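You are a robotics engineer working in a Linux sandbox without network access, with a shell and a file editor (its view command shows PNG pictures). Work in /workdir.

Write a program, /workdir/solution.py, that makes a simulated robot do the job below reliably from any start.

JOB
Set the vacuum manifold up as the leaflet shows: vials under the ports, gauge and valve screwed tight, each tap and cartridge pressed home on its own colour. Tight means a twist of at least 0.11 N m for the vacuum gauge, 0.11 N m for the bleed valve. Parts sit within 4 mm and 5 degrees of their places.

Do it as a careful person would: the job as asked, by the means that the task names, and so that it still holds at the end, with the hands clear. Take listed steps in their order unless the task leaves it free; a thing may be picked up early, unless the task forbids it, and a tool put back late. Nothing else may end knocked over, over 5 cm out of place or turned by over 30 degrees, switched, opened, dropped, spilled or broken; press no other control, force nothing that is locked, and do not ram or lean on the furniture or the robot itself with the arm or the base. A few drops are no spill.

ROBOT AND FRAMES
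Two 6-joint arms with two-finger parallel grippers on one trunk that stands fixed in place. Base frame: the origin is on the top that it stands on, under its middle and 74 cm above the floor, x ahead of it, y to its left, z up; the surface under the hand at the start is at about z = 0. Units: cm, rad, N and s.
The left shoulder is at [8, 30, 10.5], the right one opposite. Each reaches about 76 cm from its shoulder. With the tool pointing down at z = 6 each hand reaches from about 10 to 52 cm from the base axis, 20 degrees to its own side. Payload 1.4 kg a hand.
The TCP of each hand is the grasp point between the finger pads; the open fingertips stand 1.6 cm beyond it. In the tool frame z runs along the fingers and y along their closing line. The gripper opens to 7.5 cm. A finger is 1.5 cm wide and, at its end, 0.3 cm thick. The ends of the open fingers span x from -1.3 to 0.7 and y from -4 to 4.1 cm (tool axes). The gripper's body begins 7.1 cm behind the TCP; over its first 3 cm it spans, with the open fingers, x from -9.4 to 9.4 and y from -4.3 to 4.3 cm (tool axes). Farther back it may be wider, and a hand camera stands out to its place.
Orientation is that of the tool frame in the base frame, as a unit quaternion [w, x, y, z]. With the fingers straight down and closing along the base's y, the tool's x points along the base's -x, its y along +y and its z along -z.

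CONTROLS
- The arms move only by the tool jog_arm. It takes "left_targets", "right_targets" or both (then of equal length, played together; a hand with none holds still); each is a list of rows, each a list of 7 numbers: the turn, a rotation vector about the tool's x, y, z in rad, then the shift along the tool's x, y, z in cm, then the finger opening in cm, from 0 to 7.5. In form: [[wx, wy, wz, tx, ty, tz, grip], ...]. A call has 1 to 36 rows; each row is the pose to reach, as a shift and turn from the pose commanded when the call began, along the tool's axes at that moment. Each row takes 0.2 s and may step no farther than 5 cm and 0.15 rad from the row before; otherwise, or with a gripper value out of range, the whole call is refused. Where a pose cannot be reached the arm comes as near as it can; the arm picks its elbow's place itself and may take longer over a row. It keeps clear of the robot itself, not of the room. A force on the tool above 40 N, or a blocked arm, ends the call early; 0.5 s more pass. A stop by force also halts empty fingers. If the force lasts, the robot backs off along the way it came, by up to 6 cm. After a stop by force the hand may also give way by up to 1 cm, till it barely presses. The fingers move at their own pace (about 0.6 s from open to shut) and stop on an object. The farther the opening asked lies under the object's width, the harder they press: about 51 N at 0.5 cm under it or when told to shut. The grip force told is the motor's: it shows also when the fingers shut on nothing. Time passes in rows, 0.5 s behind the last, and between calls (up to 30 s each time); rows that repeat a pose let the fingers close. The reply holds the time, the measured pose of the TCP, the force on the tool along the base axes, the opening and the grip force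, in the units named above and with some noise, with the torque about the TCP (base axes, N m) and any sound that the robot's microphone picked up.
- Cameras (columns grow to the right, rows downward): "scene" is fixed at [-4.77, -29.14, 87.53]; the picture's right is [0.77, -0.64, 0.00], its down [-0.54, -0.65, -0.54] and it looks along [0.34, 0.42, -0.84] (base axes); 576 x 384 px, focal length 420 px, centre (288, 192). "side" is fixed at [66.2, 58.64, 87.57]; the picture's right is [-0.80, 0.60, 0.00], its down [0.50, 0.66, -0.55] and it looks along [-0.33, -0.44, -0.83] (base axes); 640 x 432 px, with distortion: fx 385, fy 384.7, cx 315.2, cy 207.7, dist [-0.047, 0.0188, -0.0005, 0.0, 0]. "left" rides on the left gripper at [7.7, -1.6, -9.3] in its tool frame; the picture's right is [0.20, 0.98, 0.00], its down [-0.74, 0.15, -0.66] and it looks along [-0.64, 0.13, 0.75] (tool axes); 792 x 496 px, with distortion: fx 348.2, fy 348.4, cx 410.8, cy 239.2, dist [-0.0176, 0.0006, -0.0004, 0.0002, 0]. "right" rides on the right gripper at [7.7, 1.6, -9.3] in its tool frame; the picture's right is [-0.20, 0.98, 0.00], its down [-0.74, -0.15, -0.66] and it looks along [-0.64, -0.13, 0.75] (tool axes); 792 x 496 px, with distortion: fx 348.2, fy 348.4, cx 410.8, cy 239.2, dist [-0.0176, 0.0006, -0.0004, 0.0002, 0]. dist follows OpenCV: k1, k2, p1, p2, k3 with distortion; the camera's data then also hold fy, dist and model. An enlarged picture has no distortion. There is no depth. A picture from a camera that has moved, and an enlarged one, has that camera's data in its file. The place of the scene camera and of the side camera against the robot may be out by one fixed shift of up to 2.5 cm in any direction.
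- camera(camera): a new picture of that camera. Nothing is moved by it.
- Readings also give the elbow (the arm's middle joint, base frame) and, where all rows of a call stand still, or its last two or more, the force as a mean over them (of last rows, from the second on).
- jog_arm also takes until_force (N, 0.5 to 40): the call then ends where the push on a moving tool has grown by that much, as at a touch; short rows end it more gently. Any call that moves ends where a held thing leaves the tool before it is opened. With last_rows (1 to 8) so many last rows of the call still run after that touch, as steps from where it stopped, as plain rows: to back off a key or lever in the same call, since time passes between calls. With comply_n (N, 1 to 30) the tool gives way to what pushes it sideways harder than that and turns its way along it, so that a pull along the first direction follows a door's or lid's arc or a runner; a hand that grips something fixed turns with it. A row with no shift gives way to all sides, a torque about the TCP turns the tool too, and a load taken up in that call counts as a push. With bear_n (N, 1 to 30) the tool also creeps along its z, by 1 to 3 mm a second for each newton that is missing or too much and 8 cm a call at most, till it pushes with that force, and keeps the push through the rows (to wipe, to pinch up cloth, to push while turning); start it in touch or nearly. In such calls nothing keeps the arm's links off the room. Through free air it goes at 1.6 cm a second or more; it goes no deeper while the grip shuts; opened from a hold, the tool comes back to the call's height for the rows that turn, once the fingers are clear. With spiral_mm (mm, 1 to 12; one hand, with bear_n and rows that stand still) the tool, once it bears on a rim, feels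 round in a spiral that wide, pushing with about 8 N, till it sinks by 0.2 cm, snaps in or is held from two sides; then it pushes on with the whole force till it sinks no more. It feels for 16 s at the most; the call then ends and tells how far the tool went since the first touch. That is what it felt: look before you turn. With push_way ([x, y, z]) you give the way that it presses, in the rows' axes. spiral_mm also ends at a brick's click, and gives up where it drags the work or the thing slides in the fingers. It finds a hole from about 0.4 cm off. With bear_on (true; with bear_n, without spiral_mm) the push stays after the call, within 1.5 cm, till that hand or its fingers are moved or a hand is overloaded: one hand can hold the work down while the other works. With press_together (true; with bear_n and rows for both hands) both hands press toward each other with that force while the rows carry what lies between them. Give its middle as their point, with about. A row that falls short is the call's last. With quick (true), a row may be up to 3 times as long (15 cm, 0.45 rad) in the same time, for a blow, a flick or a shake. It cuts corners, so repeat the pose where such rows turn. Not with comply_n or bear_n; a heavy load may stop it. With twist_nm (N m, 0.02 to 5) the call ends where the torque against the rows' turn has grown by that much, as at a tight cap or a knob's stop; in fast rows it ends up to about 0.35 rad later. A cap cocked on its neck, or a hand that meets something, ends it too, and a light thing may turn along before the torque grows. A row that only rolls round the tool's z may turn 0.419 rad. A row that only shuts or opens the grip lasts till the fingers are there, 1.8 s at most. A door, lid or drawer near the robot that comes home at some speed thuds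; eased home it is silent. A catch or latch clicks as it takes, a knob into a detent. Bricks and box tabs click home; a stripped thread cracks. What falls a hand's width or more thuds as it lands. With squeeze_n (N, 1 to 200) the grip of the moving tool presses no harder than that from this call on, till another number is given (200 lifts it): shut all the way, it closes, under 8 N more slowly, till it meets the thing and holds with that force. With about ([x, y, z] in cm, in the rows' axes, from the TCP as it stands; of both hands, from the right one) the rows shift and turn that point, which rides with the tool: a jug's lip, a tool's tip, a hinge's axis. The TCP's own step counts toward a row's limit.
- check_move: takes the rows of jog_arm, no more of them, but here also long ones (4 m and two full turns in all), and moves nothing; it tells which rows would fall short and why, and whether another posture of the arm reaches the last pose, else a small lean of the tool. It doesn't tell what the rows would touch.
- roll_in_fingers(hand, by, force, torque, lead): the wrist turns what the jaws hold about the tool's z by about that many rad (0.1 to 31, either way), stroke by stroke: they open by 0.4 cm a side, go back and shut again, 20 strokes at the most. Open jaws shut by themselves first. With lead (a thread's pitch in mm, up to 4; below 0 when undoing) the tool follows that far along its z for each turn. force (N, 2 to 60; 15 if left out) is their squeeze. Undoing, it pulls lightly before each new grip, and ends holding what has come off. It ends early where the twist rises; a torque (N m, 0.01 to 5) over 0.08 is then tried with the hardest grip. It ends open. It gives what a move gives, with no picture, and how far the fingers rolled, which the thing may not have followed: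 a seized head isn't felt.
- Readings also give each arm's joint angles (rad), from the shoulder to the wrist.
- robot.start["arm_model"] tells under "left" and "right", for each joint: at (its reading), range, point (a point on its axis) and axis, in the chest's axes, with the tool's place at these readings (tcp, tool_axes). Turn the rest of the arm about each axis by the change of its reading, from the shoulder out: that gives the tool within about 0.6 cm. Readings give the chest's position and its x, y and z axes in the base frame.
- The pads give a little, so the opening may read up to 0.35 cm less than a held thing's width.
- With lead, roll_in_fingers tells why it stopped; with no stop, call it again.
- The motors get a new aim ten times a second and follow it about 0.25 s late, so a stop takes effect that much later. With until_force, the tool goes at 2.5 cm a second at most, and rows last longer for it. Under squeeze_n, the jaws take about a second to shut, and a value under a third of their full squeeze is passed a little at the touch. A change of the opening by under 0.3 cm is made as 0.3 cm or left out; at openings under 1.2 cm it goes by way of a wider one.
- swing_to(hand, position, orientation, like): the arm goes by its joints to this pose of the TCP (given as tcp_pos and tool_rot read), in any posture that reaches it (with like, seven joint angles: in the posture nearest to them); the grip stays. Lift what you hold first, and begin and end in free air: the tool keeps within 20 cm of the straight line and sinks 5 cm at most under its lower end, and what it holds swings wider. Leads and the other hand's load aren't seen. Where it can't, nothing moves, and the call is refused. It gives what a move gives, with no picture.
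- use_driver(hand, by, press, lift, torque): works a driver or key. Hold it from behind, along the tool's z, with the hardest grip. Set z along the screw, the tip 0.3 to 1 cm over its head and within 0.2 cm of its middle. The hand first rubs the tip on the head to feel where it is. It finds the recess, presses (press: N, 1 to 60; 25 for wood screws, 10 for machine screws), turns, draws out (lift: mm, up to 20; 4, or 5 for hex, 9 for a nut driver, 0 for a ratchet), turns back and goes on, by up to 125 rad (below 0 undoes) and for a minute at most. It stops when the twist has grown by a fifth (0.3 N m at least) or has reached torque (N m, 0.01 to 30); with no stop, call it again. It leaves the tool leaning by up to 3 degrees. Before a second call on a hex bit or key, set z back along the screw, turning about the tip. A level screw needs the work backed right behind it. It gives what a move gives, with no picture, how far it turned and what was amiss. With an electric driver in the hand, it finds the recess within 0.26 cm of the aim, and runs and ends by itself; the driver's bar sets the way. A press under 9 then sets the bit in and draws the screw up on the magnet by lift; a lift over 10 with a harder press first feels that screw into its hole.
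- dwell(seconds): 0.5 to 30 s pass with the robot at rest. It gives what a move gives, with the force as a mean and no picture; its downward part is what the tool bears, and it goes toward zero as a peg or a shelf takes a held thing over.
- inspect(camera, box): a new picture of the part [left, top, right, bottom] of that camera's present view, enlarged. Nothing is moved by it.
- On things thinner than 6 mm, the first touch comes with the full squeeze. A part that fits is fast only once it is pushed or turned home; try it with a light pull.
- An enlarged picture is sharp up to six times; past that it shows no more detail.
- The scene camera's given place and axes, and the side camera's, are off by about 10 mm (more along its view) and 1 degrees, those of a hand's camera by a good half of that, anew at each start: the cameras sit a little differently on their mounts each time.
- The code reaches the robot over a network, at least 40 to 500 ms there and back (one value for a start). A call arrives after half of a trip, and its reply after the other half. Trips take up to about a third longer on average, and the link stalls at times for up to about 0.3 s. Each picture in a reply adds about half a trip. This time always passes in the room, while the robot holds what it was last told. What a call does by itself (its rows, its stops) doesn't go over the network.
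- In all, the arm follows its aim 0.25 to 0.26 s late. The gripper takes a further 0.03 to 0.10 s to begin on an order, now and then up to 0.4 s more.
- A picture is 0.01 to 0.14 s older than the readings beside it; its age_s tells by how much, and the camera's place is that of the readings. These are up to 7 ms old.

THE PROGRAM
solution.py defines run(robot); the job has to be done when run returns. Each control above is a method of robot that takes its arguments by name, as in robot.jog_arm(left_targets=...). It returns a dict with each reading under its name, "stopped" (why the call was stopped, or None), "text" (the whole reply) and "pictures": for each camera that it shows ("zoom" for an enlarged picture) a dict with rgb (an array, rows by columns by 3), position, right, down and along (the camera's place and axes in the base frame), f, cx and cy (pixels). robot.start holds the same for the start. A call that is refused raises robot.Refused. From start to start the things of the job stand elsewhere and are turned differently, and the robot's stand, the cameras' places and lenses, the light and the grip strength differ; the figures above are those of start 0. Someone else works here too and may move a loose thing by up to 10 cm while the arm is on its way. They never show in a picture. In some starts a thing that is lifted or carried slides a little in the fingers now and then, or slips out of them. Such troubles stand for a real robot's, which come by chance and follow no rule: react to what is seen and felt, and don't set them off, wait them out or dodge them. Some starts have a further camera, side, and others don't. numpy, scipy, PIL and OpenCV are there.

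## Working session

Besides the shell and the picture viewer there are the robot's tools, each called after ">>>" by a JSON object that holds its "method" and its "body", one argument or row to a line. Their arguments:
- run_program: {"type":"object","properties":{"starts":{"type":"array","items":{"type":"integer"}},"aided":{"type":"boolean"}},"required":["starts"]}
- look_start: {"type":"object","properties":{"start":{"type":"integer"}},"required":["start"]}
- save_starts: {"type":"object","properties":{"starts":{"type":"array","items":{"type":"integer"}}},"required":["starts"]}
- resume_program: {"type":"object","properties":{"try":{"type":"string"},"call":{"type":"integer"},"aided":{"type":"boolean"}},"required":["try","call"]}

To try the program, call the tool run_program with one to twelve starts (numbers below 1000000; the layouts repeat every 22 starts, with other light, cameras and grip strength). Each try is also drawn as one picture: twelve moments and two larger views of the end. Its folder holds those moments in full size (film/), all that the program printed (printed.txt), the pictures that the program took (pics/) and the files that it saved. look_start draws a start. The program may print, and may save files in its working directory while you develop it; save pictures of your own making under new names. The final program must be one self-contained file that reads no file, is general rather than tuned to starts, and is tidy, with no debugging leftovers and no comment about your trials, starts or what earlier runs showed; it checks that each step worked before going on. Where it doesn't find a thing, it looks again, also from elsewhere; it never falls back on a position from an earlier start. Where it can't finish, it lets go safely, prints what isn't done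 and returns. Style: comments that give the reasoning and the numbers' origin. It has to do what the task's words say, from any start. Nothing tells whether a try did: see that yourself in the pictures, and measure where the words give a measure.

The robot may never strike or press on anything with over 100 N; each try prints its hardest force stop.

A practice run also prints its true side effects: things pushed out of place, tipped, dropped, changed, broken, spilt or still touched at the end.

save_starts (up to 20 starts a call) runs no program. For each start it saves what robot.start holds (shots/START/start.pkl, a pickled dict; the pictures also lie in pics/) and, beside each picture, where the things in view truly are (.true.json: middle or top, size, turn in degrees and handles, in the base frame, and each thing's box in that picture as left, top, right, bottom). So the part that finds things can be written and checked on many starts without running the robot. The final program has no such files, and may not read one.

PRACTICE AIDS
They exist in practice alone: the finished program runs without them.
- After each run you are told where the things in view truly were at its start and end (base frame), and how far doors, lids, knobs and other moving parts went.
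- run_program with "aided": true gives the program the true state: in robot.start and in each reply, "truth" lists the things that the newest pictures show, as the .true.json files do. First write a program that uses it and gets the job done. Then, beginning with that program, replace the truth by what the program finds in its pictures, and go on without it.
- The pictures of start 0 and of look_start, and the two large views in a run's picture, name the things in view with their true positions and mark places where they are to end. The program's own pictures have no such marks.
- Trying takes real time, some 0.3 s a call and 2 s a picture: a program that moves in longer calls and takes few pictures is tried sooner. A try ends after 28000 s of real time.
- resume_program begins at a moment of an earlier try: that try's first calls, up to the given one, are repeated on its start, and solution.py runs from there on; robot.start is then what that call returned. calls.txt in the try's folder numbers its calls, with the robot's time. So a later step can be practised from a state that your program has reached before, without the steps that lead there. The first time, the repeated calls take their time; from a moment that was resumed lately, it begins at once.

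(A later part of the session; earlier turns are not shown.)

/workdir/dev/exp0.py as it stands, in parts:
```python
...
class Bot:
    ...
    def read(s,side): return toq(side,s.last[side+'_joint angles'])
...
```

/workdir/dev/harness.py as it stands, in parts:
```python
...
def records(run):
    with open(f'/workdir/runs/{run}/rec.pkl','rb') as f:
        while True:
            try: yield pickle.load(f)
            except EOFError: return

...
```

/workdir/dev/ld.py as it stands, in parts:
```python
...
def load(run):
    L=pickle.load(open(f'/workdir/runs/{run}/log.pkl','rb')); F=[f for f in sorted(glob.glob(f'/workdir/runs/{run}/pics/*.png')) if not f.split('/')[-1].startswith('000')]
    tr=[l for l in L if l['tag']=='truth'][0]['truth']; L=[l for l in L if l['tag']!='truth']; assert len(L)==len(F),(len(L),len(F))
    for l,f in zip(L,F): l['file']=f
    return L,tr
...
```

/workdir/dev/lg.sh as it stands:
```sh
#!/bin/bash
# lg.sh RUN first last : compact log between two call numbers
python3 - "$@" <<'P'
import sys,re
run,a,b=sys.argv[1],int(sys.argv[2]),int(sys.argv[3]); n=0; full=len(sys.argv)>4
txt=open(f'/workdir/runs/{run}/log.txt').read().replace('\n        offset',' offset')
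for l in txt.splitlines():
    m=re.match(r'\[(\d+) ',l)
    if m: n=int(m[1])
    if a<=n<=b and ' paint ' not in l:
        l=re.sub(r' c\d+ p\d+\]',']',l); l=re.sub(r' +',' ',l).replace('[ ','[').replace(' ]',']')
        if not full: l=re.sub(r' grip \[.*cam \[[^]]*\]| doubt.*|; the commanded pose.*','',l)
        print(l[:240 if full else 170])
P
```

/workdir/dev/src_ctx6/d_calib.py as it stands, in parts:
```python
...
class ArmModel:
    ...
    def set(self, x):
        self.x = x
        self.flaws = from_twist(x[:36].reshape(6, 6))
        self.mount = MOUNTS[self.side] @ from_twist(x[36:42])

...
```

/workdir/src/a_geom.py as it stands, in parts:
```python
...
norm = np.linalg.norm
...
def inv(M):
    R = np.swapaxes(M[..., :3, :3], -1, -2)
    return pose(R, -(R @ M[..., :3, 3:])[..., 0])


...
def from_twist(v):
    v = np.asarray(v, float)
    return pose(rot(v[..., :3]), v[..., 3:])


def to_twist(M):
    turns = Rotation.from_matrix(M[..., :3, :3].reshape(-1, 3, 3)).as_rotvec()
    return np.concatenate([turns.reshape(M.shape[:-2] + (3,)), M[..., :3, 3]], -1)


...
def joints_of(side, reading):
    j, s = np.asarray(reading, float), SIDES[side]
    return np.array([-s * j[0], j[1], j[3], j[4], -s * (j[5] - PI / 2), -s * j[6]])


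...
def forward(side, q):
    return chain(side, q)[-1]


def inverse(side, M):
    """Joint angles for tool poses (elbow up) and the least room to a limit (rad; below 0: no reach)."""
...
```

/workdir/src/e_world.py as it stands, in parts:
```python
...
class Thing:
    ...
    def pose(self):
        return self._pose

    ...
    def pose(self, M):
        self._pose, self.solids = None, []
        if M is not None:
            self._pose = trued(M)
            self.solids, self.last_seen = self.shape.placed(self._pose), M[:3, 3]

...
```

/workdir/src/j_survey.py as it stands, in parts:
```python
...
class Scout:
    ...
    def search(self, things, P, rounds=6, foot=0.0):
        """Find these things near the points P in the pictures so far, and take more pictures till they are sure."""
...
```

```bash
cd /workdir/dev; cat > r8.py <<'E'
import pickle,numpy as np
np.set_printoptions(precision=3,suppress=True,linewidth=200)
rows=pickle.load(open('/tmp/lag.pkl','rb'))
kinds=np.array([r[2] for r in rows]); W,E,G,L=(np.array([r[i] for r in rows]) for i in(3,4,5,6)); N=np.array([r[7] for r in rows]); who=np.array([f'{r[0]}{r[1][0]}' for r in rows])
def rob(X,y):
    w=np.ones(len(y))
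    for _ in range(20): b=np.linalg.lstsq(X*w[:,None],y*w,rcond=None)[0]; r=y-X@b; w=1/np.sqrt(1+(r/.005)**2)
    return b,1.48*np.median(np.abs(r))
R=[];allb=[]
for a in sorted(set(who)):
    B=[];S=[]
    for j in range(6):
        k=(who==a)&(kinds=='')&(W[:,j]!=0)&(N>8); X=np.c_[W[:,j],np.ones(len(W)),G[:,j]]; b,s=rob(X[k],E[k,j]) if k.sum()>30 else (np.full(3,np.nan),np.nan); B.append(b); S.append(s)
        k=(who==a)&(kinds=='rack')&(W[:,j]!=0)&(N>18)
        if j in(1,2): R+=list(((E[:,j]-X@b)/L[:,j])[k])
    allb.append(np.c_[B,S])
allb=np.array(allb); print(np.nanmean(allb,0)*1000); print(np.nanstd(allb,0)*1000); print('G range',np.percentile(G,[5,50,95],axis=0)); print('rack',np.nanpercentile(R,[25,50,75]))
E
python r8.py; grep -n "def weight" -A8 ../src/d_calib.py; cat ../src/j_survey.py | sed -n '/^class Scout/,$p'
```

```text
[[ 6.336  0.209  0.     3.133]
 [10.614 -5.982 16.963  5.025]
 [13.464 -4.801  5.424  4.794]
 [12.816 -0.797 -2.088  5.211]
 [15.05   0.346  0.     5.367]
 [13.835 -0.214  0.     5.985]]
[[1.109 1.158 0.    0.813]
 [1.541 2.592 8.903 1.279]
 [1.177 7.754 9.914 1.642]
 [2.072 2.445 5.978 1.395]
 [1.297 1.746 0.    0.992]
 [1.419 3.322 0.    2.25 ]]
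G range [[ 0.     0.244  0.537 -0.066  0.     0.   ]
 [ 0.     0.42   0.707  0.244  0.     0.   ]
 [ 0.     0.717  0.849  0.83   0.     0.   ]]
rack [-1.406  1.171  2.604]
40:    def weight(q):
41-        """The lever of the hand's weight about shoulder, elbow and wrist, as a share of its largest."""
42-        lean = np.sin(np.cumsum(q[..., 1:4], -1)) * [UPPER, FORE, 15]
43-        return np.cumsum(lean[..., ::-1], -1)[..., ::-1] / [66, 40, 15]
44-
45-    def frames(self, q):
46-        q = np.array(q, float)
47-        q[..., 1:4] += self.x[42:] * self.weight(q)
48-        return chain(self.side, q, self.flaws)
class Scout:
    def __init__(self, robot):
        self.world, self.survey = World(), Survey()
        self.world.arms = self.arms = {side: Arm(robot, model) for side, model in self.survey.arms.items()}
        self.eyes = Eyes(robot, self.world, self.survey)
        self.pictures, self.sighted, self.calibrating = [], set(), True
        add = self.world.add
        self.holders, self.leaflet = add(Thing("holders", holders_shape())), add(Thing("leaflet", leaflet_shape()))
        self.rack, self.cover = add(Thing("rack", rack_shape())), add(Thing("cover", cover_shape()))
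        self.walls, self.unseen = add(Thing("walls", walls_shape())), add(Thing("unseen", unseen_shape()))
        self.unseen.pose, self.tank = np.eye(4), add(Thing("tank", tank_shape()))
        self.vials = [add(Thing(f"vial {k + 1}", vial_shape(), "vial")) for k in range(5)]
        self.fittings = [add(Thing("gauge", gauge_shape())), add(Thing("valve", valve_shape()))]
        self.taps, self.cartridges = ([add(Thing(f"{name} {kind}", shape(colour), kind, name)) for name, colour in COLOURS.items()]
                                      for kind, shape in (("tap", tap_shape), ("cartridge", cartridge_shape)))
        self.parts = self.vials + self.fittings + self.taps + self.cartridges

    def other(self, arm):
        return self.arms["left" if arm.side == "right" else "right"]

    def nearest(self, point):
        return self.arms["left" if point[1] > 0 else "right"]

    def park(self, arm):
        if np.abs(arm.q - arm.parked).max() > 0.1:
            self.go(arm, arm.parked, None)

    def reach(self, arm, M, opening=None):
        """Travel to a tool pose. The other arm makes way if it has to."""
        other, q = self.other(arm), arm.model.solve(M)[0]
        if other.load is None and self.world.room(arm, q[None], arm.grip, 2, self.world.things.values())[0] < 2:
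            self.park(other)
        try:
            travel(self.world, arm, M, opening)
        except NoWay:
            if other.load is not None:
                raise
            self.park(other)
            travel(self.world, arm, M, opening)

    def go(self, arm, q, opening=7.5):
        """Take an arm to a posture, and tell whether it has got there."""
        try:
            travel(self.world, arm, arm.model.tool(q), opening)
        except Trouble:
            return False
        return True

    def snap(self, arm):
        picture = self.eyes.take(arm)
        self.pictures.append(picture)
        if self.calibrating:
            if len(self.survey.finger_sightings[arm.side]) < 5:
                self.sight_fingers(picture)
            for thing in (self.holders, self.cover, self.rack):
                self.sight(thing, picture)
            self.solve()
        return picture

    def sight_fingers(self, picture):
        """The fingers in a picture tie the camera to the place where things are gripped."""
        shape, tool = fingers_shape(picture.opening), self.survey.arms[picture.side].tool(picture.q)
        first = not self.survey.finger_sightings[picture.side]
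        guesses = slide(shape, tool, picture, 1.5, keep=3) if first else [tool]
        result = max((fit(shape, M, [picture], spread(1, 0.7), narrowing(0.6 if first else 0.2, 0.06))
                      for M in guesses), key=lambda r: r.score)
        if result.score > 0.5:
            self.survey.add_fingers(picture, result)

    def sight(self, thing, picture):
        if (thing, picture) in self.sighted:
            return
        screens, result = self.world.screens(picture, [thing]), None
        if thing.mark is not None:
            outline = Outline(picture, thing.shape, thing.pose, screens)
            if len(outline.points) < 0.3 * outline.all or norm(thing.pose[:3, 3] - picture.pose[:3, 3]) > 55:
                return
            doubt = self.survey.doubt(picture.side, picture.q, thing.pose, thing.mark)
            reach = 0.25 + 2.5 * point_doubt(outline.points, doubt)
            if reach < 1.3:
                result = fit(thing.shape, thing.pose, [picture], 4 * doubt + spread(0.3, 0.1),
                             narrowing(reach, 0.12), lambda p: screens)
                # Once it lies on the right edges, the picture alone is to speak.
                result = fit(thing.shape, result.pose, [picture], spread(3, 1), (0.15, 0.1), lambda p: screens)
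        if result is None or result.score < 0.5:
            result = find_pattern(thing, picture, screens) if thing.kind in PATTERNS else None
        if result is None or (thing.mark is not None and norm(result.pose[:3, 3] - thing.pose[:3, 3]) > 9):
            return
        if thing.mark is None:
            if result.score < 0.6 or result.seen < 150:
                return
            thing.mark = Mark(result.pose)
        self.sighted.add((thing, picture))
        self.survey.add(picture, thing.mark, result)

    def solve(self):
        self.survey.solve(3)
        for thing in self.world.things.values():
            if thing.mark is not None:
                thing.pose = thing.mark.pose
        for picture in self.pictures:
            before = picture.pose
            self.survey.update(picture)
            picture.robot = [s.moved(picture.pose @ inv(before)) for s in picture.robot]
        if self.holders.pose is not None:
            self.walls.pose = self.holders.pose
            # An arm is parked folded and turned outward, the right one only as far as the wall lets it.
            self.arms["right"].parked[0] = np.interp(self.walls.pose[1, 3], [-35, -27, -10], [-1, -0.6, 0])

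    def find_holders(self):
        """The right hand starts beside them. Till they are found, it keeps to the room that it started in."""
        arm = self.arms["right"]
        beside = arm.tool[1, 3]
        self.walls.pose = flat(40, beside + 27)
        for each in self.arms.values():
            each.anchor(each.read - [0, 0.4, 0, 0.15, 0, 0])
        self.park(self.arms["left"])
        patch = np.array(list(itertools.product(np.linspace(-11, 11, 5), np.linspace(-13, 26, 7), [2])))
        for off in (24, 24, 10, 38, 24, 0):
            P = patch + [40, beside + off, 0]
            Q = self.eyes.viewpoints(arm, P.mean(0), (28, 40), (50, 90))
            worth = self.eyes.shown(arm.side, arm.model.camera(Q), P, arm.grip).mean(1) + RANDOM.uniform(0, 0.2, len(Q))
            if any(self.go(arm, q) for q in Q[np.argsort(-worth)[:4]]):
                self.snap(arm)
            if self.holders.mark is not None:
                return
        raise Trouble("the holder blocks were not found")

    def calibration_view(self, arm):
        """Go where a sighting of a known thing tells most about the arm's flaws."""
        marked = [t for t in (self.holders, self.cover, self.rack) if t.mark is not None]
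        Q = self.eyes.viewpoints(arm, [t.pose[:3, 3] + [0, 0, 3] for t in marked], (20, 42), (30, 90), 300)
        cameras, worth = arm.model.camera(Q), np.zeros(len(Q))
        for thing in marked:
            P = apply(thing.pose, thing.shape.edges[::12, :3])
            share = self.eyes.shown(arm.side, cameras, P, arm.grip).mean(1)
            far = norm(cameras[:, :3, 3] - thing.pose[:3, 3], axis=1)
            # A whole thing seen from 25 cm gives its pose to about 0.15 degrees and 0.04 cm.
            sharp = np.linalg.inv(spread(0.15, 0.04)) * (share ** 2 * (share > 0.55) * (25 / far) ** 3)[:, None, None]
            gain = np.linalg.slogdet(np.eye(6) + sharp @ self.survey.doubt(arm.side, Q, thing.pose, thing.mark))[1]
            worth = np.maximum(worth, gain) + 0.2 * np.minimum(worth, gain)
        for k in np.argsort(0.3 * np.abs(Q - arm.q).max(1) - worth)[:4]:
            if self.go(arm, Q[k]):
                return self.snap(arm)

    def bench_points(self):
        x, y = np.meshgrid(np.arange(9, 68, 2.5), np.arange(-34, 76, 2.5) + self.holders.pose[1, 3])
        P = np.c_[x.ravel(), y.ravel(), np.full(x.size, 0.8)]
        local = apply(inv(self.holders.pose), P)
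        solids = self.world.fixed + self.holders.solids
        return P[(np.min([s.gap(P) for s in solids], 0) > 0.5) & ~((local[:, 0] > 20) & (np.abs(local[:, 1] - 25) < 23))]

    def covering_view(self, arm, P, distance=(24, 45), elevation=(45, 90), but=()):
        """Take the picture that adds most to what the pictures so far show of the points P."""
        solids = [s for t in self.world.things.values() if t.kind not in ("unseen", "vial", "walls") and t not in but
                  for s in t.solids]

        def sights(side, cameras):
            rays = cameras[:, None, :3, 3] - P
            sharp = np.minimum(1.35 * distance[0] / norm(rays, axis=2), 1) ** 2 * np.minimum(unit(rays)[..., 2] / 0.6, 1)
            return self.eyes.shown(side, cameras, P, 7.5, solids) * sharp, unit(rays)

        had = [sights(p.side, p.pose[None]) for p in self.pictures]
        lack = np.exp(-1.2 * sum((w[0] for w, _ in had), np.zeros(len(P))))
        Q = self.eyes.viewpoints(arm, RANDOM.choice(P, 60, p=lack / lack.sum()), distance, elevation, 70)
        if not len(Q):
            return
        worth, rays = sights(arm.side, arm.model.camera(Q))
        for w, known in had:        # a second look from the same side tells little
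            worth = worth * (1 - 0.7 * w * ((rays * known).sum(2) > 0.93))
        worth = worth @ lack
        for k in np.argsort(-worth / (1 + 0.05 * np.abs(Q - arm.q).max(1)))[:4]:
            if self.go(arm, Q[k]):
                self.snap(arm)
                return

    def look_at(self, P, count, **options):
        arm = self.nearest(P.mean(0))
        if norm(self.other(arm).tool[:2, 3] - P.mean(0)[:2]) < 35:
            self.park(self.other(arm))
        for _ in range(count):
            self.covering_view(arm, P, **options)

    def views(self, but=()):
        return [View(p, self.world.screens(p, but)) for p in self.pictures]

    def find_big(self, thing, low, high, foot):
        thing.pose = None
        views = self.views()
        if thing is self.leaflet:       # it stands behind the holders
            guesses = [self.holders.pose @ flat(x, y, yaw) for x in (15.5, 19) for y in (22, 25, 28) for yaw in (-0.05, 0.05)]
        else:
            guesses = tank_guesses(views, low, high) if thing is self.tank else plate_guesses(thing, views, low, high, foot)
        result = fit_big(thing, guesses, views, self.world)
        log("big", thing.name, round(result.score, 2), result.seen, result.pose is not None and (result.pose[:2, 3], round(np.degrees(yaw_of(result.pose)))))  #dev
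        if result.score > 0.3:
            thing.pose, thing.score = result.pose, result.score

    def search(self, things, P, rounds=6, foot=0.0):
        """Find these things near the points P in the pictures so far, and take more pictures till they are sure."""
        low, high = np.r_[P.min(0)[:2] - 5, 0.6], np.r_[P.max(0)[:2] + 5, P[:, 2].max() + 6.3]
        big, parts = ([t for t in things if (t.kind in KINDS) == small] for small in (False, True))
        for thing in things:
            thing.pose = None
        for thing in big:
            for k in range(rounds):
                self.find_big(thing, low - 8, high + 8, foot)
                if thing.pose is not None and (k or thing.score > 0.6):
                    break
                if thing.pose is None:
                    for side in SIDES:
                        self.look_over(P, side, 2)
                else:       # once it is roughly known, picture all its corners at once
                    corners = apply(thing.pose, np.vstack([apply(s.M, lattice(-s.half, s.half, 2 * s.half.min()).reshape(-1, 3))
                                                           for s in thing.shape.solids[:4 - 3 * (thing is self.leaflet)]]))
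                    self.look_at(corners[::len(corners) // 60 + 1], 2, distance=(30, 45), elevation=(30, 70), but=[thing])
            if self.calibrating and thing in (self.rack, self.cover) and thing.pose is not None:
                thing.mark = Mark(thing.pose)
                for picture in self.pictures:
                    self.sight(thing, picture)
                self.solve()
        if self.tank.pose is not None and self.leaflet.pose is not None:
            self.unseen.pose = None
        for k in range(rounds):
            unsure = [t for t in parts if t.pose is None or (t.score < SURE and k < 2)]
            if not unsure:
                break
            for thing in unsure:
                thing.pose = None
            hints = find_parts(self.world, self.views(), unsure, low, high)
            log("parts", [(t.name, None if t.pose is None else round(float(t.score), 2)) for t in unsure if t.score < SURE or t.pose is None], len(hints))  #dev
            missing = any(t.pose is None for t in parts)
            if k == rounds - 1 or (k and not missing):
                break
            hints.sort(key=lambda point: point[1])
            while hints:        # one picture serves all places near each other
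                near = [point for point in hints if norm(point - hints[0]) < 16]
                hints = [point for point in hints if norm(point - hints[0]) >= 16]
                self.look_at(np.vstack([point + [[0, 0, 0.8], [0.7, 0, 0.3], [-0.7, 0, 0.3]] for point in near]), 2,
                             distance=(19, 28), but=[t for t in parts if t.score < SURE])
            for side in SIDES if missing and k else ():
                self.look_over(P, side, 2)

    def look_over(self, P, side, count):
        own = P[P[:, 1] * SIDES[side] > -3]
        if len(own):
            self.look_at(own, count)

    def look_round(self):
        self.find_holders()
        P = self.bench_points()
        for side in ("right", "left"):
            arm = self.arms[side]
            for _ in range(4):
                self.calibration_view(arm)
            self.look_over(P, side, 2 + (P[:, 1] * SIDES[side] > -3).sum() // 150)
            for _ in range(5):
                self.calibration_view(arm)
            if side == "right":
                self.park(arm)
        for picture in self.pictures:
            for thing in (self.holders, self.cover):
                self.sight(thing, picture)
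        self.solve()
        self.search([self.leaflet, self.tank, self.rack] + [self.cover] * (self.cover.pose is None) + self.parts, P)
        self.calibrating = False
        for thing in (self.leaflet, self.tank):
            if thing.pose is None:
                raise Trouble(f"the {thing.name} was not found")
```

```bash
cd /workdir/dev; ./lg.sh 014_start35 540 560 | head -8; ./lg.sh 014_start39 955 992 | head -12; for n in 40 42 43; do grep -m3 "SAID.*short by" ../runs/014_start$n/log.txt | cut -c1-330; done; grep -B2 -m2 "no free way" ../runs/014_start39/log.txt | cut -c1-150
```

```text
[540 t1266] take valve left slant 135 width 2.64 open 4.4 askew 0 score 0.84 58 moved [-0.11 0.07 -0.02] at [34. 19.06 1.28]
[542 t1272] close on [0.01 -0.11 0.] [0.01 -0.11 0.] spare 0.9
[543 t1274] opening 2.3 want 2.64
[545 t1276] in hand 0.93 45 [0.1 1.5 -0.2 0.13 0.03 -0.08] opening 2.3
[545 t1276] stage valve 30 cost 30.9 [39. 21.56 1.28] slope -1.0
[547 t1284] in hand 0.93 54 [-0.1 0.9 0.2 0.04 0.01 -0.04] opening 2.3
[550 t1290] PLAN valve 33.3
[553 t1296] take valve left slant 135 width 2.64 open 4.4 askew 0 score 0.82 57 moved [0.14 -0.3 0.02] at [39. 21.56 1.28]
[955 t1912] opening 0.94 want 1.12
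[956 t1918] post left 111 9 worth 0.7 far 24 up 0.65
[958 t1918] measure [(0.9, 31, 0), (0.93, 40, 0), (0.65, 130, 2), (0.13, 61, 0)] offset [0.28 -0.03 0.11] tilt [-0.3 0.5] yaw -154.7
[959 t1921] press 8 [0.41 -0.05 -0.2] [-1.7 -6.6 7.9] lean [-0. 0.7 0.2] open 0.94
[960 t1922] STOPPED jog_arm stopped in row 4 (right hand): the arm was blocked
[960 t1922] press 14 [0.15 -0.1 0.2] [-0.7 -0.4 -0.2] lean [0.8 -0.7 -0.2] open 0.94
[962 t1927] STOPPED jog_arm stopped in row 10 (right hand): the arm was blocked
[962 t1927] press 19 [0.31 -0.03 0.03] [0. -3.7 0.7] lean [0.6 -0.6 0.3] open 0.94
[964 t1931] STOPPED jog_arm stopped in row 13 (right hand): the arm was blocked
[964 t1931] press 30 [0.66 1.12 -0.26] [-2.1 -10.3 1.8] lean [-0.7 -0.8 1.1] open 0.94
[966 t1935] STOPPED jog_arm stopped in row 12 (right hand): the arm was blocked
[966 t1935] press 30 [1.15 1.98 -0.39] [-1.7 -9.5 2.5] lean [0.1 -0.6 2.] open 0.92
[402 t704 c81 p119] SAID left hand out of reach, approached as far as the arm can: row 23 (row 23: the arm would meet the other arm; short by 0.5 cm and 0.017 rad) head pan, tilt: [0.187, 0.937]
[404 t707 c83 p119] SAID left hand out of reach, approached as far as the arm can: row 1 (row 1: the arm would meet the other arm; short by 0.8 cm and 0.035 rad) head pan, tilt: [0.187, 0.937]
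[406 t710 c84 p119] SAID left hand out of reach, approached as far as the arm can: row 1 (row 1: the arm would meet the other arm; short by 0.4 cm and 0.017 rad) head pan, tilt: [0.187, 0.937]
[244 t577 c69 p74] SAID left hand out of reach, approached as far as the arm can: row 18 (row 18: the arm would meet the other arm; short by 1.6 cm and 0.087 rad)
[714 t1523 c85 p144] SAID left hand out of reach, approached as far as the arm can: row 1 (row 1: the arm can't take that pose from this posture; short by 0.0 cm and 0.052 rad) stops so far: 1, the hardest at 40 N
        offset [-0.01  0.    0.16] tilt [-1.   0.3] yaw -157.8 doubt [0.04 0.04 0.03]
[787 t1599 c142 p201] TROUBLE the yellow tap does not sit in its place
[788 t1609 c147 p201] TROUBLE no free way for the left arm
--
        offset [-0.    0.02  0.18] tilt [-0.6 -0.4] yaw -159.0 doubt [0.04 0.04 0.03]
[810 t1645 c148 p206] TROUBLE the yellow tap does not sit in its place
[811 t1652 c152 p206] TROUBLE no free way for the left arm
```

```bash
cd /workdir; cat src/h_eyes.py | sed -n 1,110p
```

```text
from g_plan import *  #dev


# ======================================================================================
# Taking pictures
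# ======================================================================================

class Eyes:
    def __init__(self, robot, world, survey):
        self.robot, self.world, self.survey = robot, world, survey
        self.lenses = {side: Picture(robot.start["pictures"][side]) for side in SIDES}
        self.balance = {}

    def shown(self, side, cameras, P, opening, solids=()):
        """For each pose of a hand's camera, which of the points it would show past the fingers and the solids."""
        lens, local = self.lenses[side], apply(inv(cameras), P)
        uv = lens.pixels(local)
        seen = (local[..., 2] > 4) & lens.inside(uv, 12)
        cell = (np.where(seen[..., None], uv, 0) / 8).astype(int)
        seen &= ~self.blind(side, round(opening, 1))[cell[..., 1], cell[..., 0]]
        for row, M in zip(seen, cameras if len(solids) else ()):
            row[row] = ~hidden(solids, P[row], M[:3, 3])
        return seen

    @functools.cache
    def blind(self, side, opening):
        """Cells of 8 x 8 px that the hand itself covers in its camera's picture."""
        lens = self.lenses[side]
        u, v = np.meshgrid(np.arange(4, lens.size[0] + 4, 8), np.arange(4, lens.size[1] + 4, 8))
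        rays = np.stack([(u - lens.centre[0]) / lens.f, (v - lens.centre[1]) / lens.f, np.ones(u.shape)], -1)
        mount = self.survey.arms[side].mount
        covered = hidden(hand_solids(opening), apply(mount, 40 * rays.reshape(-1, 3)), mount[:3, 3])
        return cv2.dilate(covered.reshape(u.shape).astype(np.uint8), np.ones((3, 3), np.uint8)) > 0

    def viewpoints(self, arm, targets, distance, elevation=(35, 90), count=150):
        """Postures, clear of everything, in which the hand's camera faces one of the targets."""
        n = 20 * count
        around, up = RANDOM.uniform(-PI, PI, n), np.arcsin(RANDOM.uniform(*np.sin(np.radians(elevation)), n))
        back = np.c_[np.cos(around) * np.cos(up), np.sin(around) * np.cos(up), np.sin(up)]
        eyes = RANDOM.choice(np.reshape(targets, (-1, 3)), n) + back * RANDOM.uniform(*distance, (n, 1))
        # The fingers fill the picture's lower part, so the camera aims a little under the target.
        tools = frame(-back, RANDOM.normal(size=(n, 3)), eyes) @ turn(EX, -0.27) @ inv(arm.model.mount)
        Q, reach = inverse(arm.side, tools)
        Q = Q[(reach > 0.1) & (np.abs(Q[:, 4]) < 1.2) & (tools[:, 2, 2] < 0.2)][:2 * count]
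        gap, low = self.world.room(arm, Q, arm.grip, 3, load=carried(arm))
        return Q[(gap >= 3) & (low > HEADROOM + 1)][:count]

    def lookouts(self, arm, target):
        """Postures in which the hand's camera has the target anywhere in its view, with the camera's poses.
        An arm can face only what lies outward of it, but the camera's view is wide."""
        heading = np.arctan2(target[1] - 30 * SIDES[arm.side], target[0] - 6)
        low, high = [heading - 1.4, -1.1, 0.6, -1.3, -1.25, -1.9], [heading + 1.4, 0.9, 2.7, 1.4, 1.25, 1.9]
        Q = np.clip(RANDOM.uniform(low, high, (12000, 6)), Q_LOW + 0.1, Q_HIGH - 0.1)
        tools = forward(arm.side, Q)
        local = apply(inv(tools @ arm.model.mount), target)
        again, reach = inverse(arm.side, tools)
        Q = Q[(np.abs(local[:, :2]) < [0.85, 0.5] * local[:, 2:]).all(1) & (local[:, 2] > 11) & (tools[:, 2, 3] > HEADROOM + 2)
              & (reach > 0.08) & (np.abs(again - Q).max(1) < 0.01)]
        return Q, arm.model.camera(Q)

    def take(self, arm, centre=None, radius=None):
        """A picture from a hand, enlarged round a ball if one is given."""
        lens, eye = self.lenses[arm.side], arm.model.camera(arm.q)
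        if centre is None:
            picture = Picture(self.robot.camera(camera=arm.side)["pictures"][arm.side])
        else:
            local = apply(inv(eye), centre)
            half = lens.size / 2 * np.clip(radius * lens.f / max(local[2], 1) / (lens.size[1] / 2), 1 / 6, 1)
            middle = np.clip(lens.pixels(local), half, lens.size - half)
            reply = self.robot.inspect(camera=arm.side, box=np.r_[middle - half, middle + half].round().tolist())
            picture = Picture(reply["pictures"]["zoom"], self.balance.get(arm.side))
        self.balance[arm.side] = picture.balance        # an enlarged picture may show too little bench to tell
        picture.side, picture.opening = arm.side, arm.opening
        picture.q = inverse(arm.side, picture.given @ inv(MOUNTS[arm.side]))[0] - PLAY * arm.way
        picture.robot = [s for each in self.world.arms.values() for s in each.solids() if s.gap(eye[:3, 3]) > 0.5]
        return self.survey.update(picture)


# ======================================================================================
# Finding the big things with no first guess: by their pattern of holes or coloured rings
# ======================================================================================

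def round_spots(mask):
    """Middle and longest diameter (px) of each elliptic blob."""
    out = []
    for contour in cv2.findContours(mask.astype(np.uint8), cv2.RETR_LIST, cv2.CHAIN_APPROX_NONE)[0]:
        if 14 < len(contour) < 260:
            (u, v), (a, b), _ = cv2.fitEllipse(contour)
            if a > 0.3 * b and abs(cv2.contourArea(contour) / (PI / 4 * a * b) - 1) < 0.12:
                out.append((u, v, b))
    return out


def dark_spots(picture):
    grey = picture.image[..., 0]
    ground, dark = (cv2.morphologyEx(grey, cv2.MORPH_CLOSE, np.ones((k, k), np.uint8)) for k in (41, 3))
    out = []
    for level in (0.3, 0.45, 0.6):
        out += [(*s, 0) for s in round_spots(dark < level * ground) if all(norm(np.subtract(s, o[:3])[:2]) > 4 for o in out)]
    return np.reshape(out, (-1, 4))


def colour_share(image, colour):
    """From 0 to 1: how surely each pixel is of this colour, by its hue and its saturation."""
    along = image[..., 1] * colour[1] + image[..., 2] * colour[2]
    across = np.abs(image[..., 1] * colour[2] - image[..., 2] * colour[1])
    return np.clip((along - 2 * across) / (image[..., 0] + 12) / 0.3 - 0.5, 0, 1)


def ring_spots(picture):
```

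```bash
cd /workdir/dev; cat > r9.py <<'E'
from harness import *
import m_job as J, re
from scipy.spatial.transform import Rotation
ok=[];bad=[]
for n in (33,39,40,41,43):
  for side in('left','right'):
    M=None; qprev=None
    for c,name,k,o,*_ in records(f'014_start{n}'):
        if side+'_joint angles' not in o: continue
        q=J.joints_of(side,o[side+'_joint angles'])
        if 'snap' in o.get('text','') and not ok: print([a for a in o if a not in('text',)][-6:], re.findall('heard.*',o['text']))
        if name=='swing_to' and k['hand']==side: M=J.pose(Rotation.from_quat(np.roll(k['orientation'],-1)).as_matrix(),np.array(k['position']))
        elif name=='jog_arm' and side+'_targets' in k and M is not None:
            T=np.array(k[side+'_targets'])[:,:6]; st=o.get('stopped')
            if st and 'blocked' in st:
                row=int(re.search(r'row (\d+)',st)[1]); A=M@J.from_twist(T[row-1]); t=J.to_twist(J.inv(J.forward(side,qprev))@A)
                bad.append([n,c,row,len(T),np.linalg.norm(t[3:]),np.linalg.norm(t[:3]),np.abs(J.inverse(side,A)[0]-qprev).max()])
            M=None if st else M@J.from_twist(T[-1])
            if M is not None:
                t=J.to_twist(J.inv(J.forward(side,q))@M)
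                if np.linalg.norm(t[3:])>4: ok.append([n,c,np.linalg.norm(t[3:]),np.linalg.norm(t[:3]),np.abs(J.inverse(side,M)[0]-q).max(),o[side+'_wrist_force'][2]])
        qprev=q
ok=np.array(ok); print(len(ok)); print(ok[np.argsort(-ok[:,2])[:4]]); print(ok[np.argsort(-ok[:,3])[:4]]); print(ok[np.argsort(-ok[:,4])[:3]]); print(np.array(bad)[:14])
E
python r9.py
```

```text
474
[[ 40.   404.    40.12   1.09   0.97   1.  ]
 [ 40.   482.    37.69   1.72   1.36  -2.9 ]
 [ 40.   488.    37.68   1.72   1.36  -2.4 ]
 [ 40.   480.    31.4    2.38   2.92  -4.5 ]]
[[ 40.   480.    31.4    2.38   2.92  -4.5 ]
 [ 40.   478.    29.14   2.23   2.66  -4.1 ]
 [ 40.   476.    29.18   2.17   2.63  -5.3 ]
 [ 40.   459.    23.07   2.1    1.62  -3.  ]]
[[ 40.   480.    31.4    2.38   2.92  -4.5 ]
 [ 40.   478.    29.14   2.23   2.66  -4.1 ]
 [ 40.   476.    29.18   2.17   2.63  -5.3 ]]
[[  33.    843.      4.      4.     15.84    0.56    0.24]
 [  33.    845.      9.      9.     14.68    0.63    0.42]
 [  33.    950.      5.      5.     16.1     0.58    0.22]
 [  33.    953.      3.      3.     15.71    0.6     0.28]
 [  33.    955.      9.      9.     14.85    0.65    0.42]
 [  33.    976.      5.      5.     20.26    0.73    0.36]
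 [  33.    978.     10.     10.     20.77    0.78    0.43]
 [  33.    980.     10.     10.     19.46    0.78    0.48]
 [  33.    982.     10.     10.     19.09    0.76    0.44]
 [  33.   1004.      3.      4.     15.5     0.58    0.28]
 [  39.    851.      4.      4.     17.08    0.55    0.28]
 [  39.    853.     11.     11.     25.41    0.91    0.52]
 [  39.    855.     10.     10.     26.28    0.89    0.47]
 [  39.    857.     12.     12.     25.02    0.92    0.59]]
```

```bash
cd /workdir/dev; sed -i "s/if np.linalg.norm(t\[3:\])>4:/if np.linalg.norm(t[3:])>4 and o[side+'_wrist_force'][2]>12:/; s/print(np.array(bad)\[:14\])/b=np.array(bad); print(len(b),b[:,4:].min(0))/; s/'snap' in o.get('text','') and not ok/'snap' in o.get('text','') and n==43/" r9.py; python r9.py; ./lg.sh 014_start40 400 412 | cut -c1-140
```

```text
['right_elbow', "right joints allow a turn about the tool's z of", 'chest position', 'chest axes', 'heard', 'stops so far'] ['heard: snap']
['right_elbow', "right joints allow a turn about the tool's z of", 'chest position', 'chest axes', 'heard', 'stops so far'] ['heard: snap']
['right_elbow', "right joints allow a turn about the tool's z of", 'chest position', 'chest axes', 'heard', 'stops so far'] ['heard: snap']
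['right_elbow', "right joints allow a turn about the tool's z of", 'chest position', 'chest axes', 'heard', 'stops so far'] ['heard: snap']
409
[[  40.   1445.     18.56    0.73    0.44   32.6 ]
 [  40.   1318.     18.14    0.71    0.41   32.9 ]
 [  40.   1317.     17.87    0.71    0.42   31.2 ]
 [  33.   1003.     16.1     0.59    0.25   32.7 ]]
[[  40.   1445.     18.56    0.73    0.44   32.6 ]
 [  40.   1318.     18.14    0.71    0.41   32.9 ]
 [  40.   1317.     17.87    0.71    0.42   31.2 ]
 [  39.    938.     13.95    0.61    0.39   14.5 ]]
[[  40.   1220.     13.29    0.48    0.48   31.7 ]
 [  40.   1219.     12.67    0.47    0.47   28.6 ]
 [  40.   1445.     18.56    0.73    0.44   32.6 ]]
42 [8.31 0.31 0.2 ]
[402 t704] SAID left hand out of reach, approached as far as the arm can: row 23 (row 23: the arm would meet the other arm; short by 0.5 cm 
[404 t707] SAID left hand out of reach, approached as far as the arm can: row 1 (row 1: the arm would meet the other arm; short by 0.8 cm an
[406 t710] SAID left hand out of reach, approached as far as the arm can: row 1 (row 1: the arm would meet the other arm; short by 0.4 cm an
[408 t712] SAID left hand out of reach, approached as far as the arm can: row 2 (row 2: the arm would meet the other arm; short by 0.4 cm an
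[410 t721] post left 184 12 worth 0.55 far 41 up 0.71
[411 t721] in hand 0.91 116 [0.4 0. -0.1 -0.01 -0. 0.02] opening 1.51
```

```bash
cd /workdir/dev; python - <<'E'
import re
s=open('r9.py').read()
s=s.replace("np.abs(J.inverse(side,A)[0]-qprev).max()])","*(J.inverse(side,A)[0]-qprev),pf])").replace("np.abs(J.inverse(side,M)[0]-q).max(),o[side+'_wrist_force'][2]])","*(J.inverse(side,M)[0]-q),o[side+'_wrist_force'][2]])").replace("qprev=q\n","qprev=q; pf=o[side+'_wrist_force'][2]\n")
s=s[:s.index('ok=np.array(ok)')].replace("and n==43","and n==0")+"""ok=np.array(ok); b=np.array(bad); b=b[b[:,-1]>8]
print('ok max',np.abs(ok[:,4:]).max(0)); print(ok[np.argsort(-np.abs(ok[:,7]))[:3]]); print(ok[np.argsort(-np.abs(ok[:,8]))[:3]]); print(b[:16])"""
exec(s)
E
```

```text
ok max [ 0.07  0.19  0.17  0.44  0.48  0.05 39.4 ]
[[  40.   1445.     18.56    0.73   -0.04    0.11    0.17    0.44    0.06   -0.01   32.6 ]
 [  40.   1317.     17.87    0.71    0.      0.13    0.16    0.42    0.1     0.     31.2 ]
 [  40.   1318.     18.14    0.71   -0.01    0.13    0.16    0.41    0.1    -0.     32.9 ]]
[[  40.   1220.     13.29    0.48   -0.      0.11    0.08   -0.17   -0.48    0.02   31.7 ]
 [  40.   1219.     12.67    0.47   -0.      0.11    0.06   -0.16   -0.47   -0.     28.6 ]
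 [  39.    655.     11.55    0.41    0.      0.1     0.06    0.01    0.38   -0.     20.4 ]]
[[  33.    843.      4.      4.     15.84    0.56   -0.01    0.13    0.24    0.18    0.07    0.01   30.8 ]
 [  33.    950.      5.      5.     16.1     0.58    0.01    0.14    0.22    0.22    0.05   -0.     21.7 ]
 [  33.    953.      3.      3.     15.71    0.6    -0.02    0.2     0.12    0.28    0.02   -0.01   28.  ]
 [  33.    976.      5.      5.     20.26    0.73    0.02    0.15    0.22    0.36    0.15   -0.01   19.6 ]
 [  33.   1004.      3.      4.     15.5     0.58   -0.02    0.24    0.02    0.28    0.25   -0.01   32.7 ]
 [  39.    851.      4.      4.     17.08    0.55    0.01    0.12    0.14    0.28    0.07   -0.01   16.5 ]
 [  40.   1215.      6.      6.     13.67    0.51   -0.01    0.1     0.1    -0.19   -0.51   -0.01   21.3 ]
 [  40.   1446.      3.      3.     17.54    0.74   -0.03    0.16    0.12    0.46    0.07   -0.01   32.6 ]
 [  40.   1319.      4.      4.     16.94    0.72   -0.01    0.18    0.09    0.44    0.1    -0.01   32.9 ]
 [  40.   1393.      4.      4.     15.43    0.54    0.01    0.08    0.13    0.33    0.01    0.01   15.8 ]]
```

```bash
cd /workdir; sed -n '110,$p' src/h_eyes.py; sed -n '/^def plate_guesses/,/^class Scout/p' src/j_survey.py | head -48; grep -n "^def \|^class " src/i_find.py src/j_survey.py | cut -c1-150; sed -n '/^def middle_of/,/^def /p;/^def foot_height/,/^def /p' src/i_find.py | head -16
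```

```text
def ring_spots(picture):
    out = []
    for k, colour in enumerate(COLOURS.values()):
        mask = (colour_share(picture.image, colour) > 0.3).astype(np.uint8)
        for contour in cv2.findContours(mask, cv2.RETR_EXTERNAL, cv2.CHAIN_APPROX_NONE)[0]:
            if 20 < len(contour) < 500:
                middle, size, _ = cv2.minAreaRect(contour)
                out.append((*middle, max(size), k))
    return np.reshape(out, (-1, 4))


# For each thing: how its spots are found, their places (x, y, z, label), their diameter, and how many must show.
PATTERNS = {"holders": (dark_spots, np.c_[HOLDER_HOLES[:10, :3], np.zeros(10)], 1.57, 5),
            "cover": (ring_spots, np.array([[*port, COVER_TOP, k] for k, port in enumerate(PORTS)]), 2.7, 3)}


def find_pattern(thing, picture, screens):
    """The best fit of a thing that stands on the bench to one picture, or None."""
    finder, model, diameter, needed = PATTERNS[thing.kind]
    spots = finder(picture)
    if len(spots) < needed:
        return None
    P = picture.on_level(spots[:, :2], model[0, 2])
    size = spots[:, 2] / picture.f * ((P - picture.pose[:3, 3]) @ picture.pose[:3, 2]) / diameter
    spots, P = (v[(size > 0.6) & (size < 1.5)] for v in (spots, P))
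    places, wanted = P[:, 0] + 1j * P[:, 1], model[:, 0] + 1j * model[:, 1]
    guesses = {}
    for i, j in itertools.permutations(range(len(spots)), 2):
        for a in np.flatnonzero((model[:-1, 3] == spots[i, 3]) & (model[1:, 3] == spots[j, 3])):
            scale = (places[j] - places[i]) / (wanted[a + 1] - wanted[a])
            # The holders lie across the bench; a half turn would fit most of their holes too.
            if 0.75 < abs(scale) < 1.3 and (thing.kind != "holders" or abs(np.angle(scale)) < 0.5):
                off = np.abs((places[i] + (wanted - wanted[a]) * scale)[:, None] - places) + 9 * (model[:, 3:] != spots[:, 3])
                match = tuple(np.where(off.min(1) < 1.0, off.argmin(1), -1))
                guesses[match] = shift(P[i]) @ turn(EZ, np.angle(scale)) @ shift(-model[a, :3])
    ranked = sorted(guesses, key=lambda match: match.count(-1))
    best = None
    for match in ranked[:6]:
        used, M = np.array(match) >= 0, guesses[match]
        if used.sum() < needed or match.count(-1) > ranked[0].count(-1) + 1:
            break
        x = least_squares(lambda x: np.r_[(picture.project(apply(M @ from_twist(x), model[used, :3]))
                                           - spots[np.array(match)[used], :2]).ravel(), x / [0.03, 0.03, 0.1, 1, 1, 1]],
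                          np.zeros(6)).x
        result = fit(thing.shape, M @ from_twist(x), [picture], spread(3, 1), narrowing(0.8, 0.1), lambda p: screens)
        if best is None or result.score * result.seen ** 0.3 > best.score * best.seen ** 0.3:
            best = result
    return best if best is not None and best.score > 0.5 and best.seen > 60 else None
src/i_find.py:13:def paints(picture):
src/i_find.py:26:class View:
src/i_find.py:43:def lattice(low, high, step):
src/i_find.py:47:def fused(views, P, measure):
src/i_find.py:56:def paint_at(picture, uv):
src/i_find.py:60:def best_views(views, point, count):
src/i_find.py:71:def peaks(field, least, apart):
src/i_find.py:79:def edge_directions(picture, uv):
src/i_find.py:87:def matches(field, corner, step, points, weights, count, yaws=np.radians(np.arange(0, 360, 3))):
src/i_find.py:98:def level_guesses(views, low, high, edges, step, **options):
src/i_find.py:107:def plate_guesses(thing, views, low, high, foot):
src/i_find.py:114:def tank_guesses(views, low, high):
src/i_find.py:124:def fit_big(thing, guesses, views, world):
src/i_find.py:140:class Kind:
src/i_find.py:157:def middle_of(thing, M=None):
src/i_find.py:161:def probes(thing):
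src/i_find.py:171:def paint_on(thing, M, views):
src/i_find.py:178:def best_lay(thing, cloud, corner, seed, rest=None):
src/i_find.py:195:def fit_part(thing, M, pictures, screens, prior, reaches):
src/i_find.py:201:def fit_lever(thing, M, pictures, screens, reach):
src/i_find.py:207:def foot_height(thing, M):
src/i_find.py:216:def swept(thing, point, headings, slopes, pictures, screens):
src/i_find.py:231:def fit_seed(thing, views, seed, world):
src/i_find.py:277:def find_parts(world, views, parts, low, high):
src/j_survey.py:9:def point_doubt(points, covariance):
src/j_survey.py:15:class Scout:
def middle_of(thing, M=None):
    return apply(thing.pose if M is None else M, EZ * (KINDS[thing.kind].middle if thing.kind in KINDS else 4))


def probes(thing):
def foot_height(thing, M):
    """The height of the lowest point of a thing at M."""
    heights = []
    for s in thing.shape.placed(M):
        up = np.abs(s.M[2, :3])
        heights.append(s.centre[2] - (s.half[0] * norm(up[:2]) + s.half[2] * up[2] if s.is_round else up @ s.half))
    return min(heights)


def swept(thing, point, headings, slopes, pictures, screens):
```

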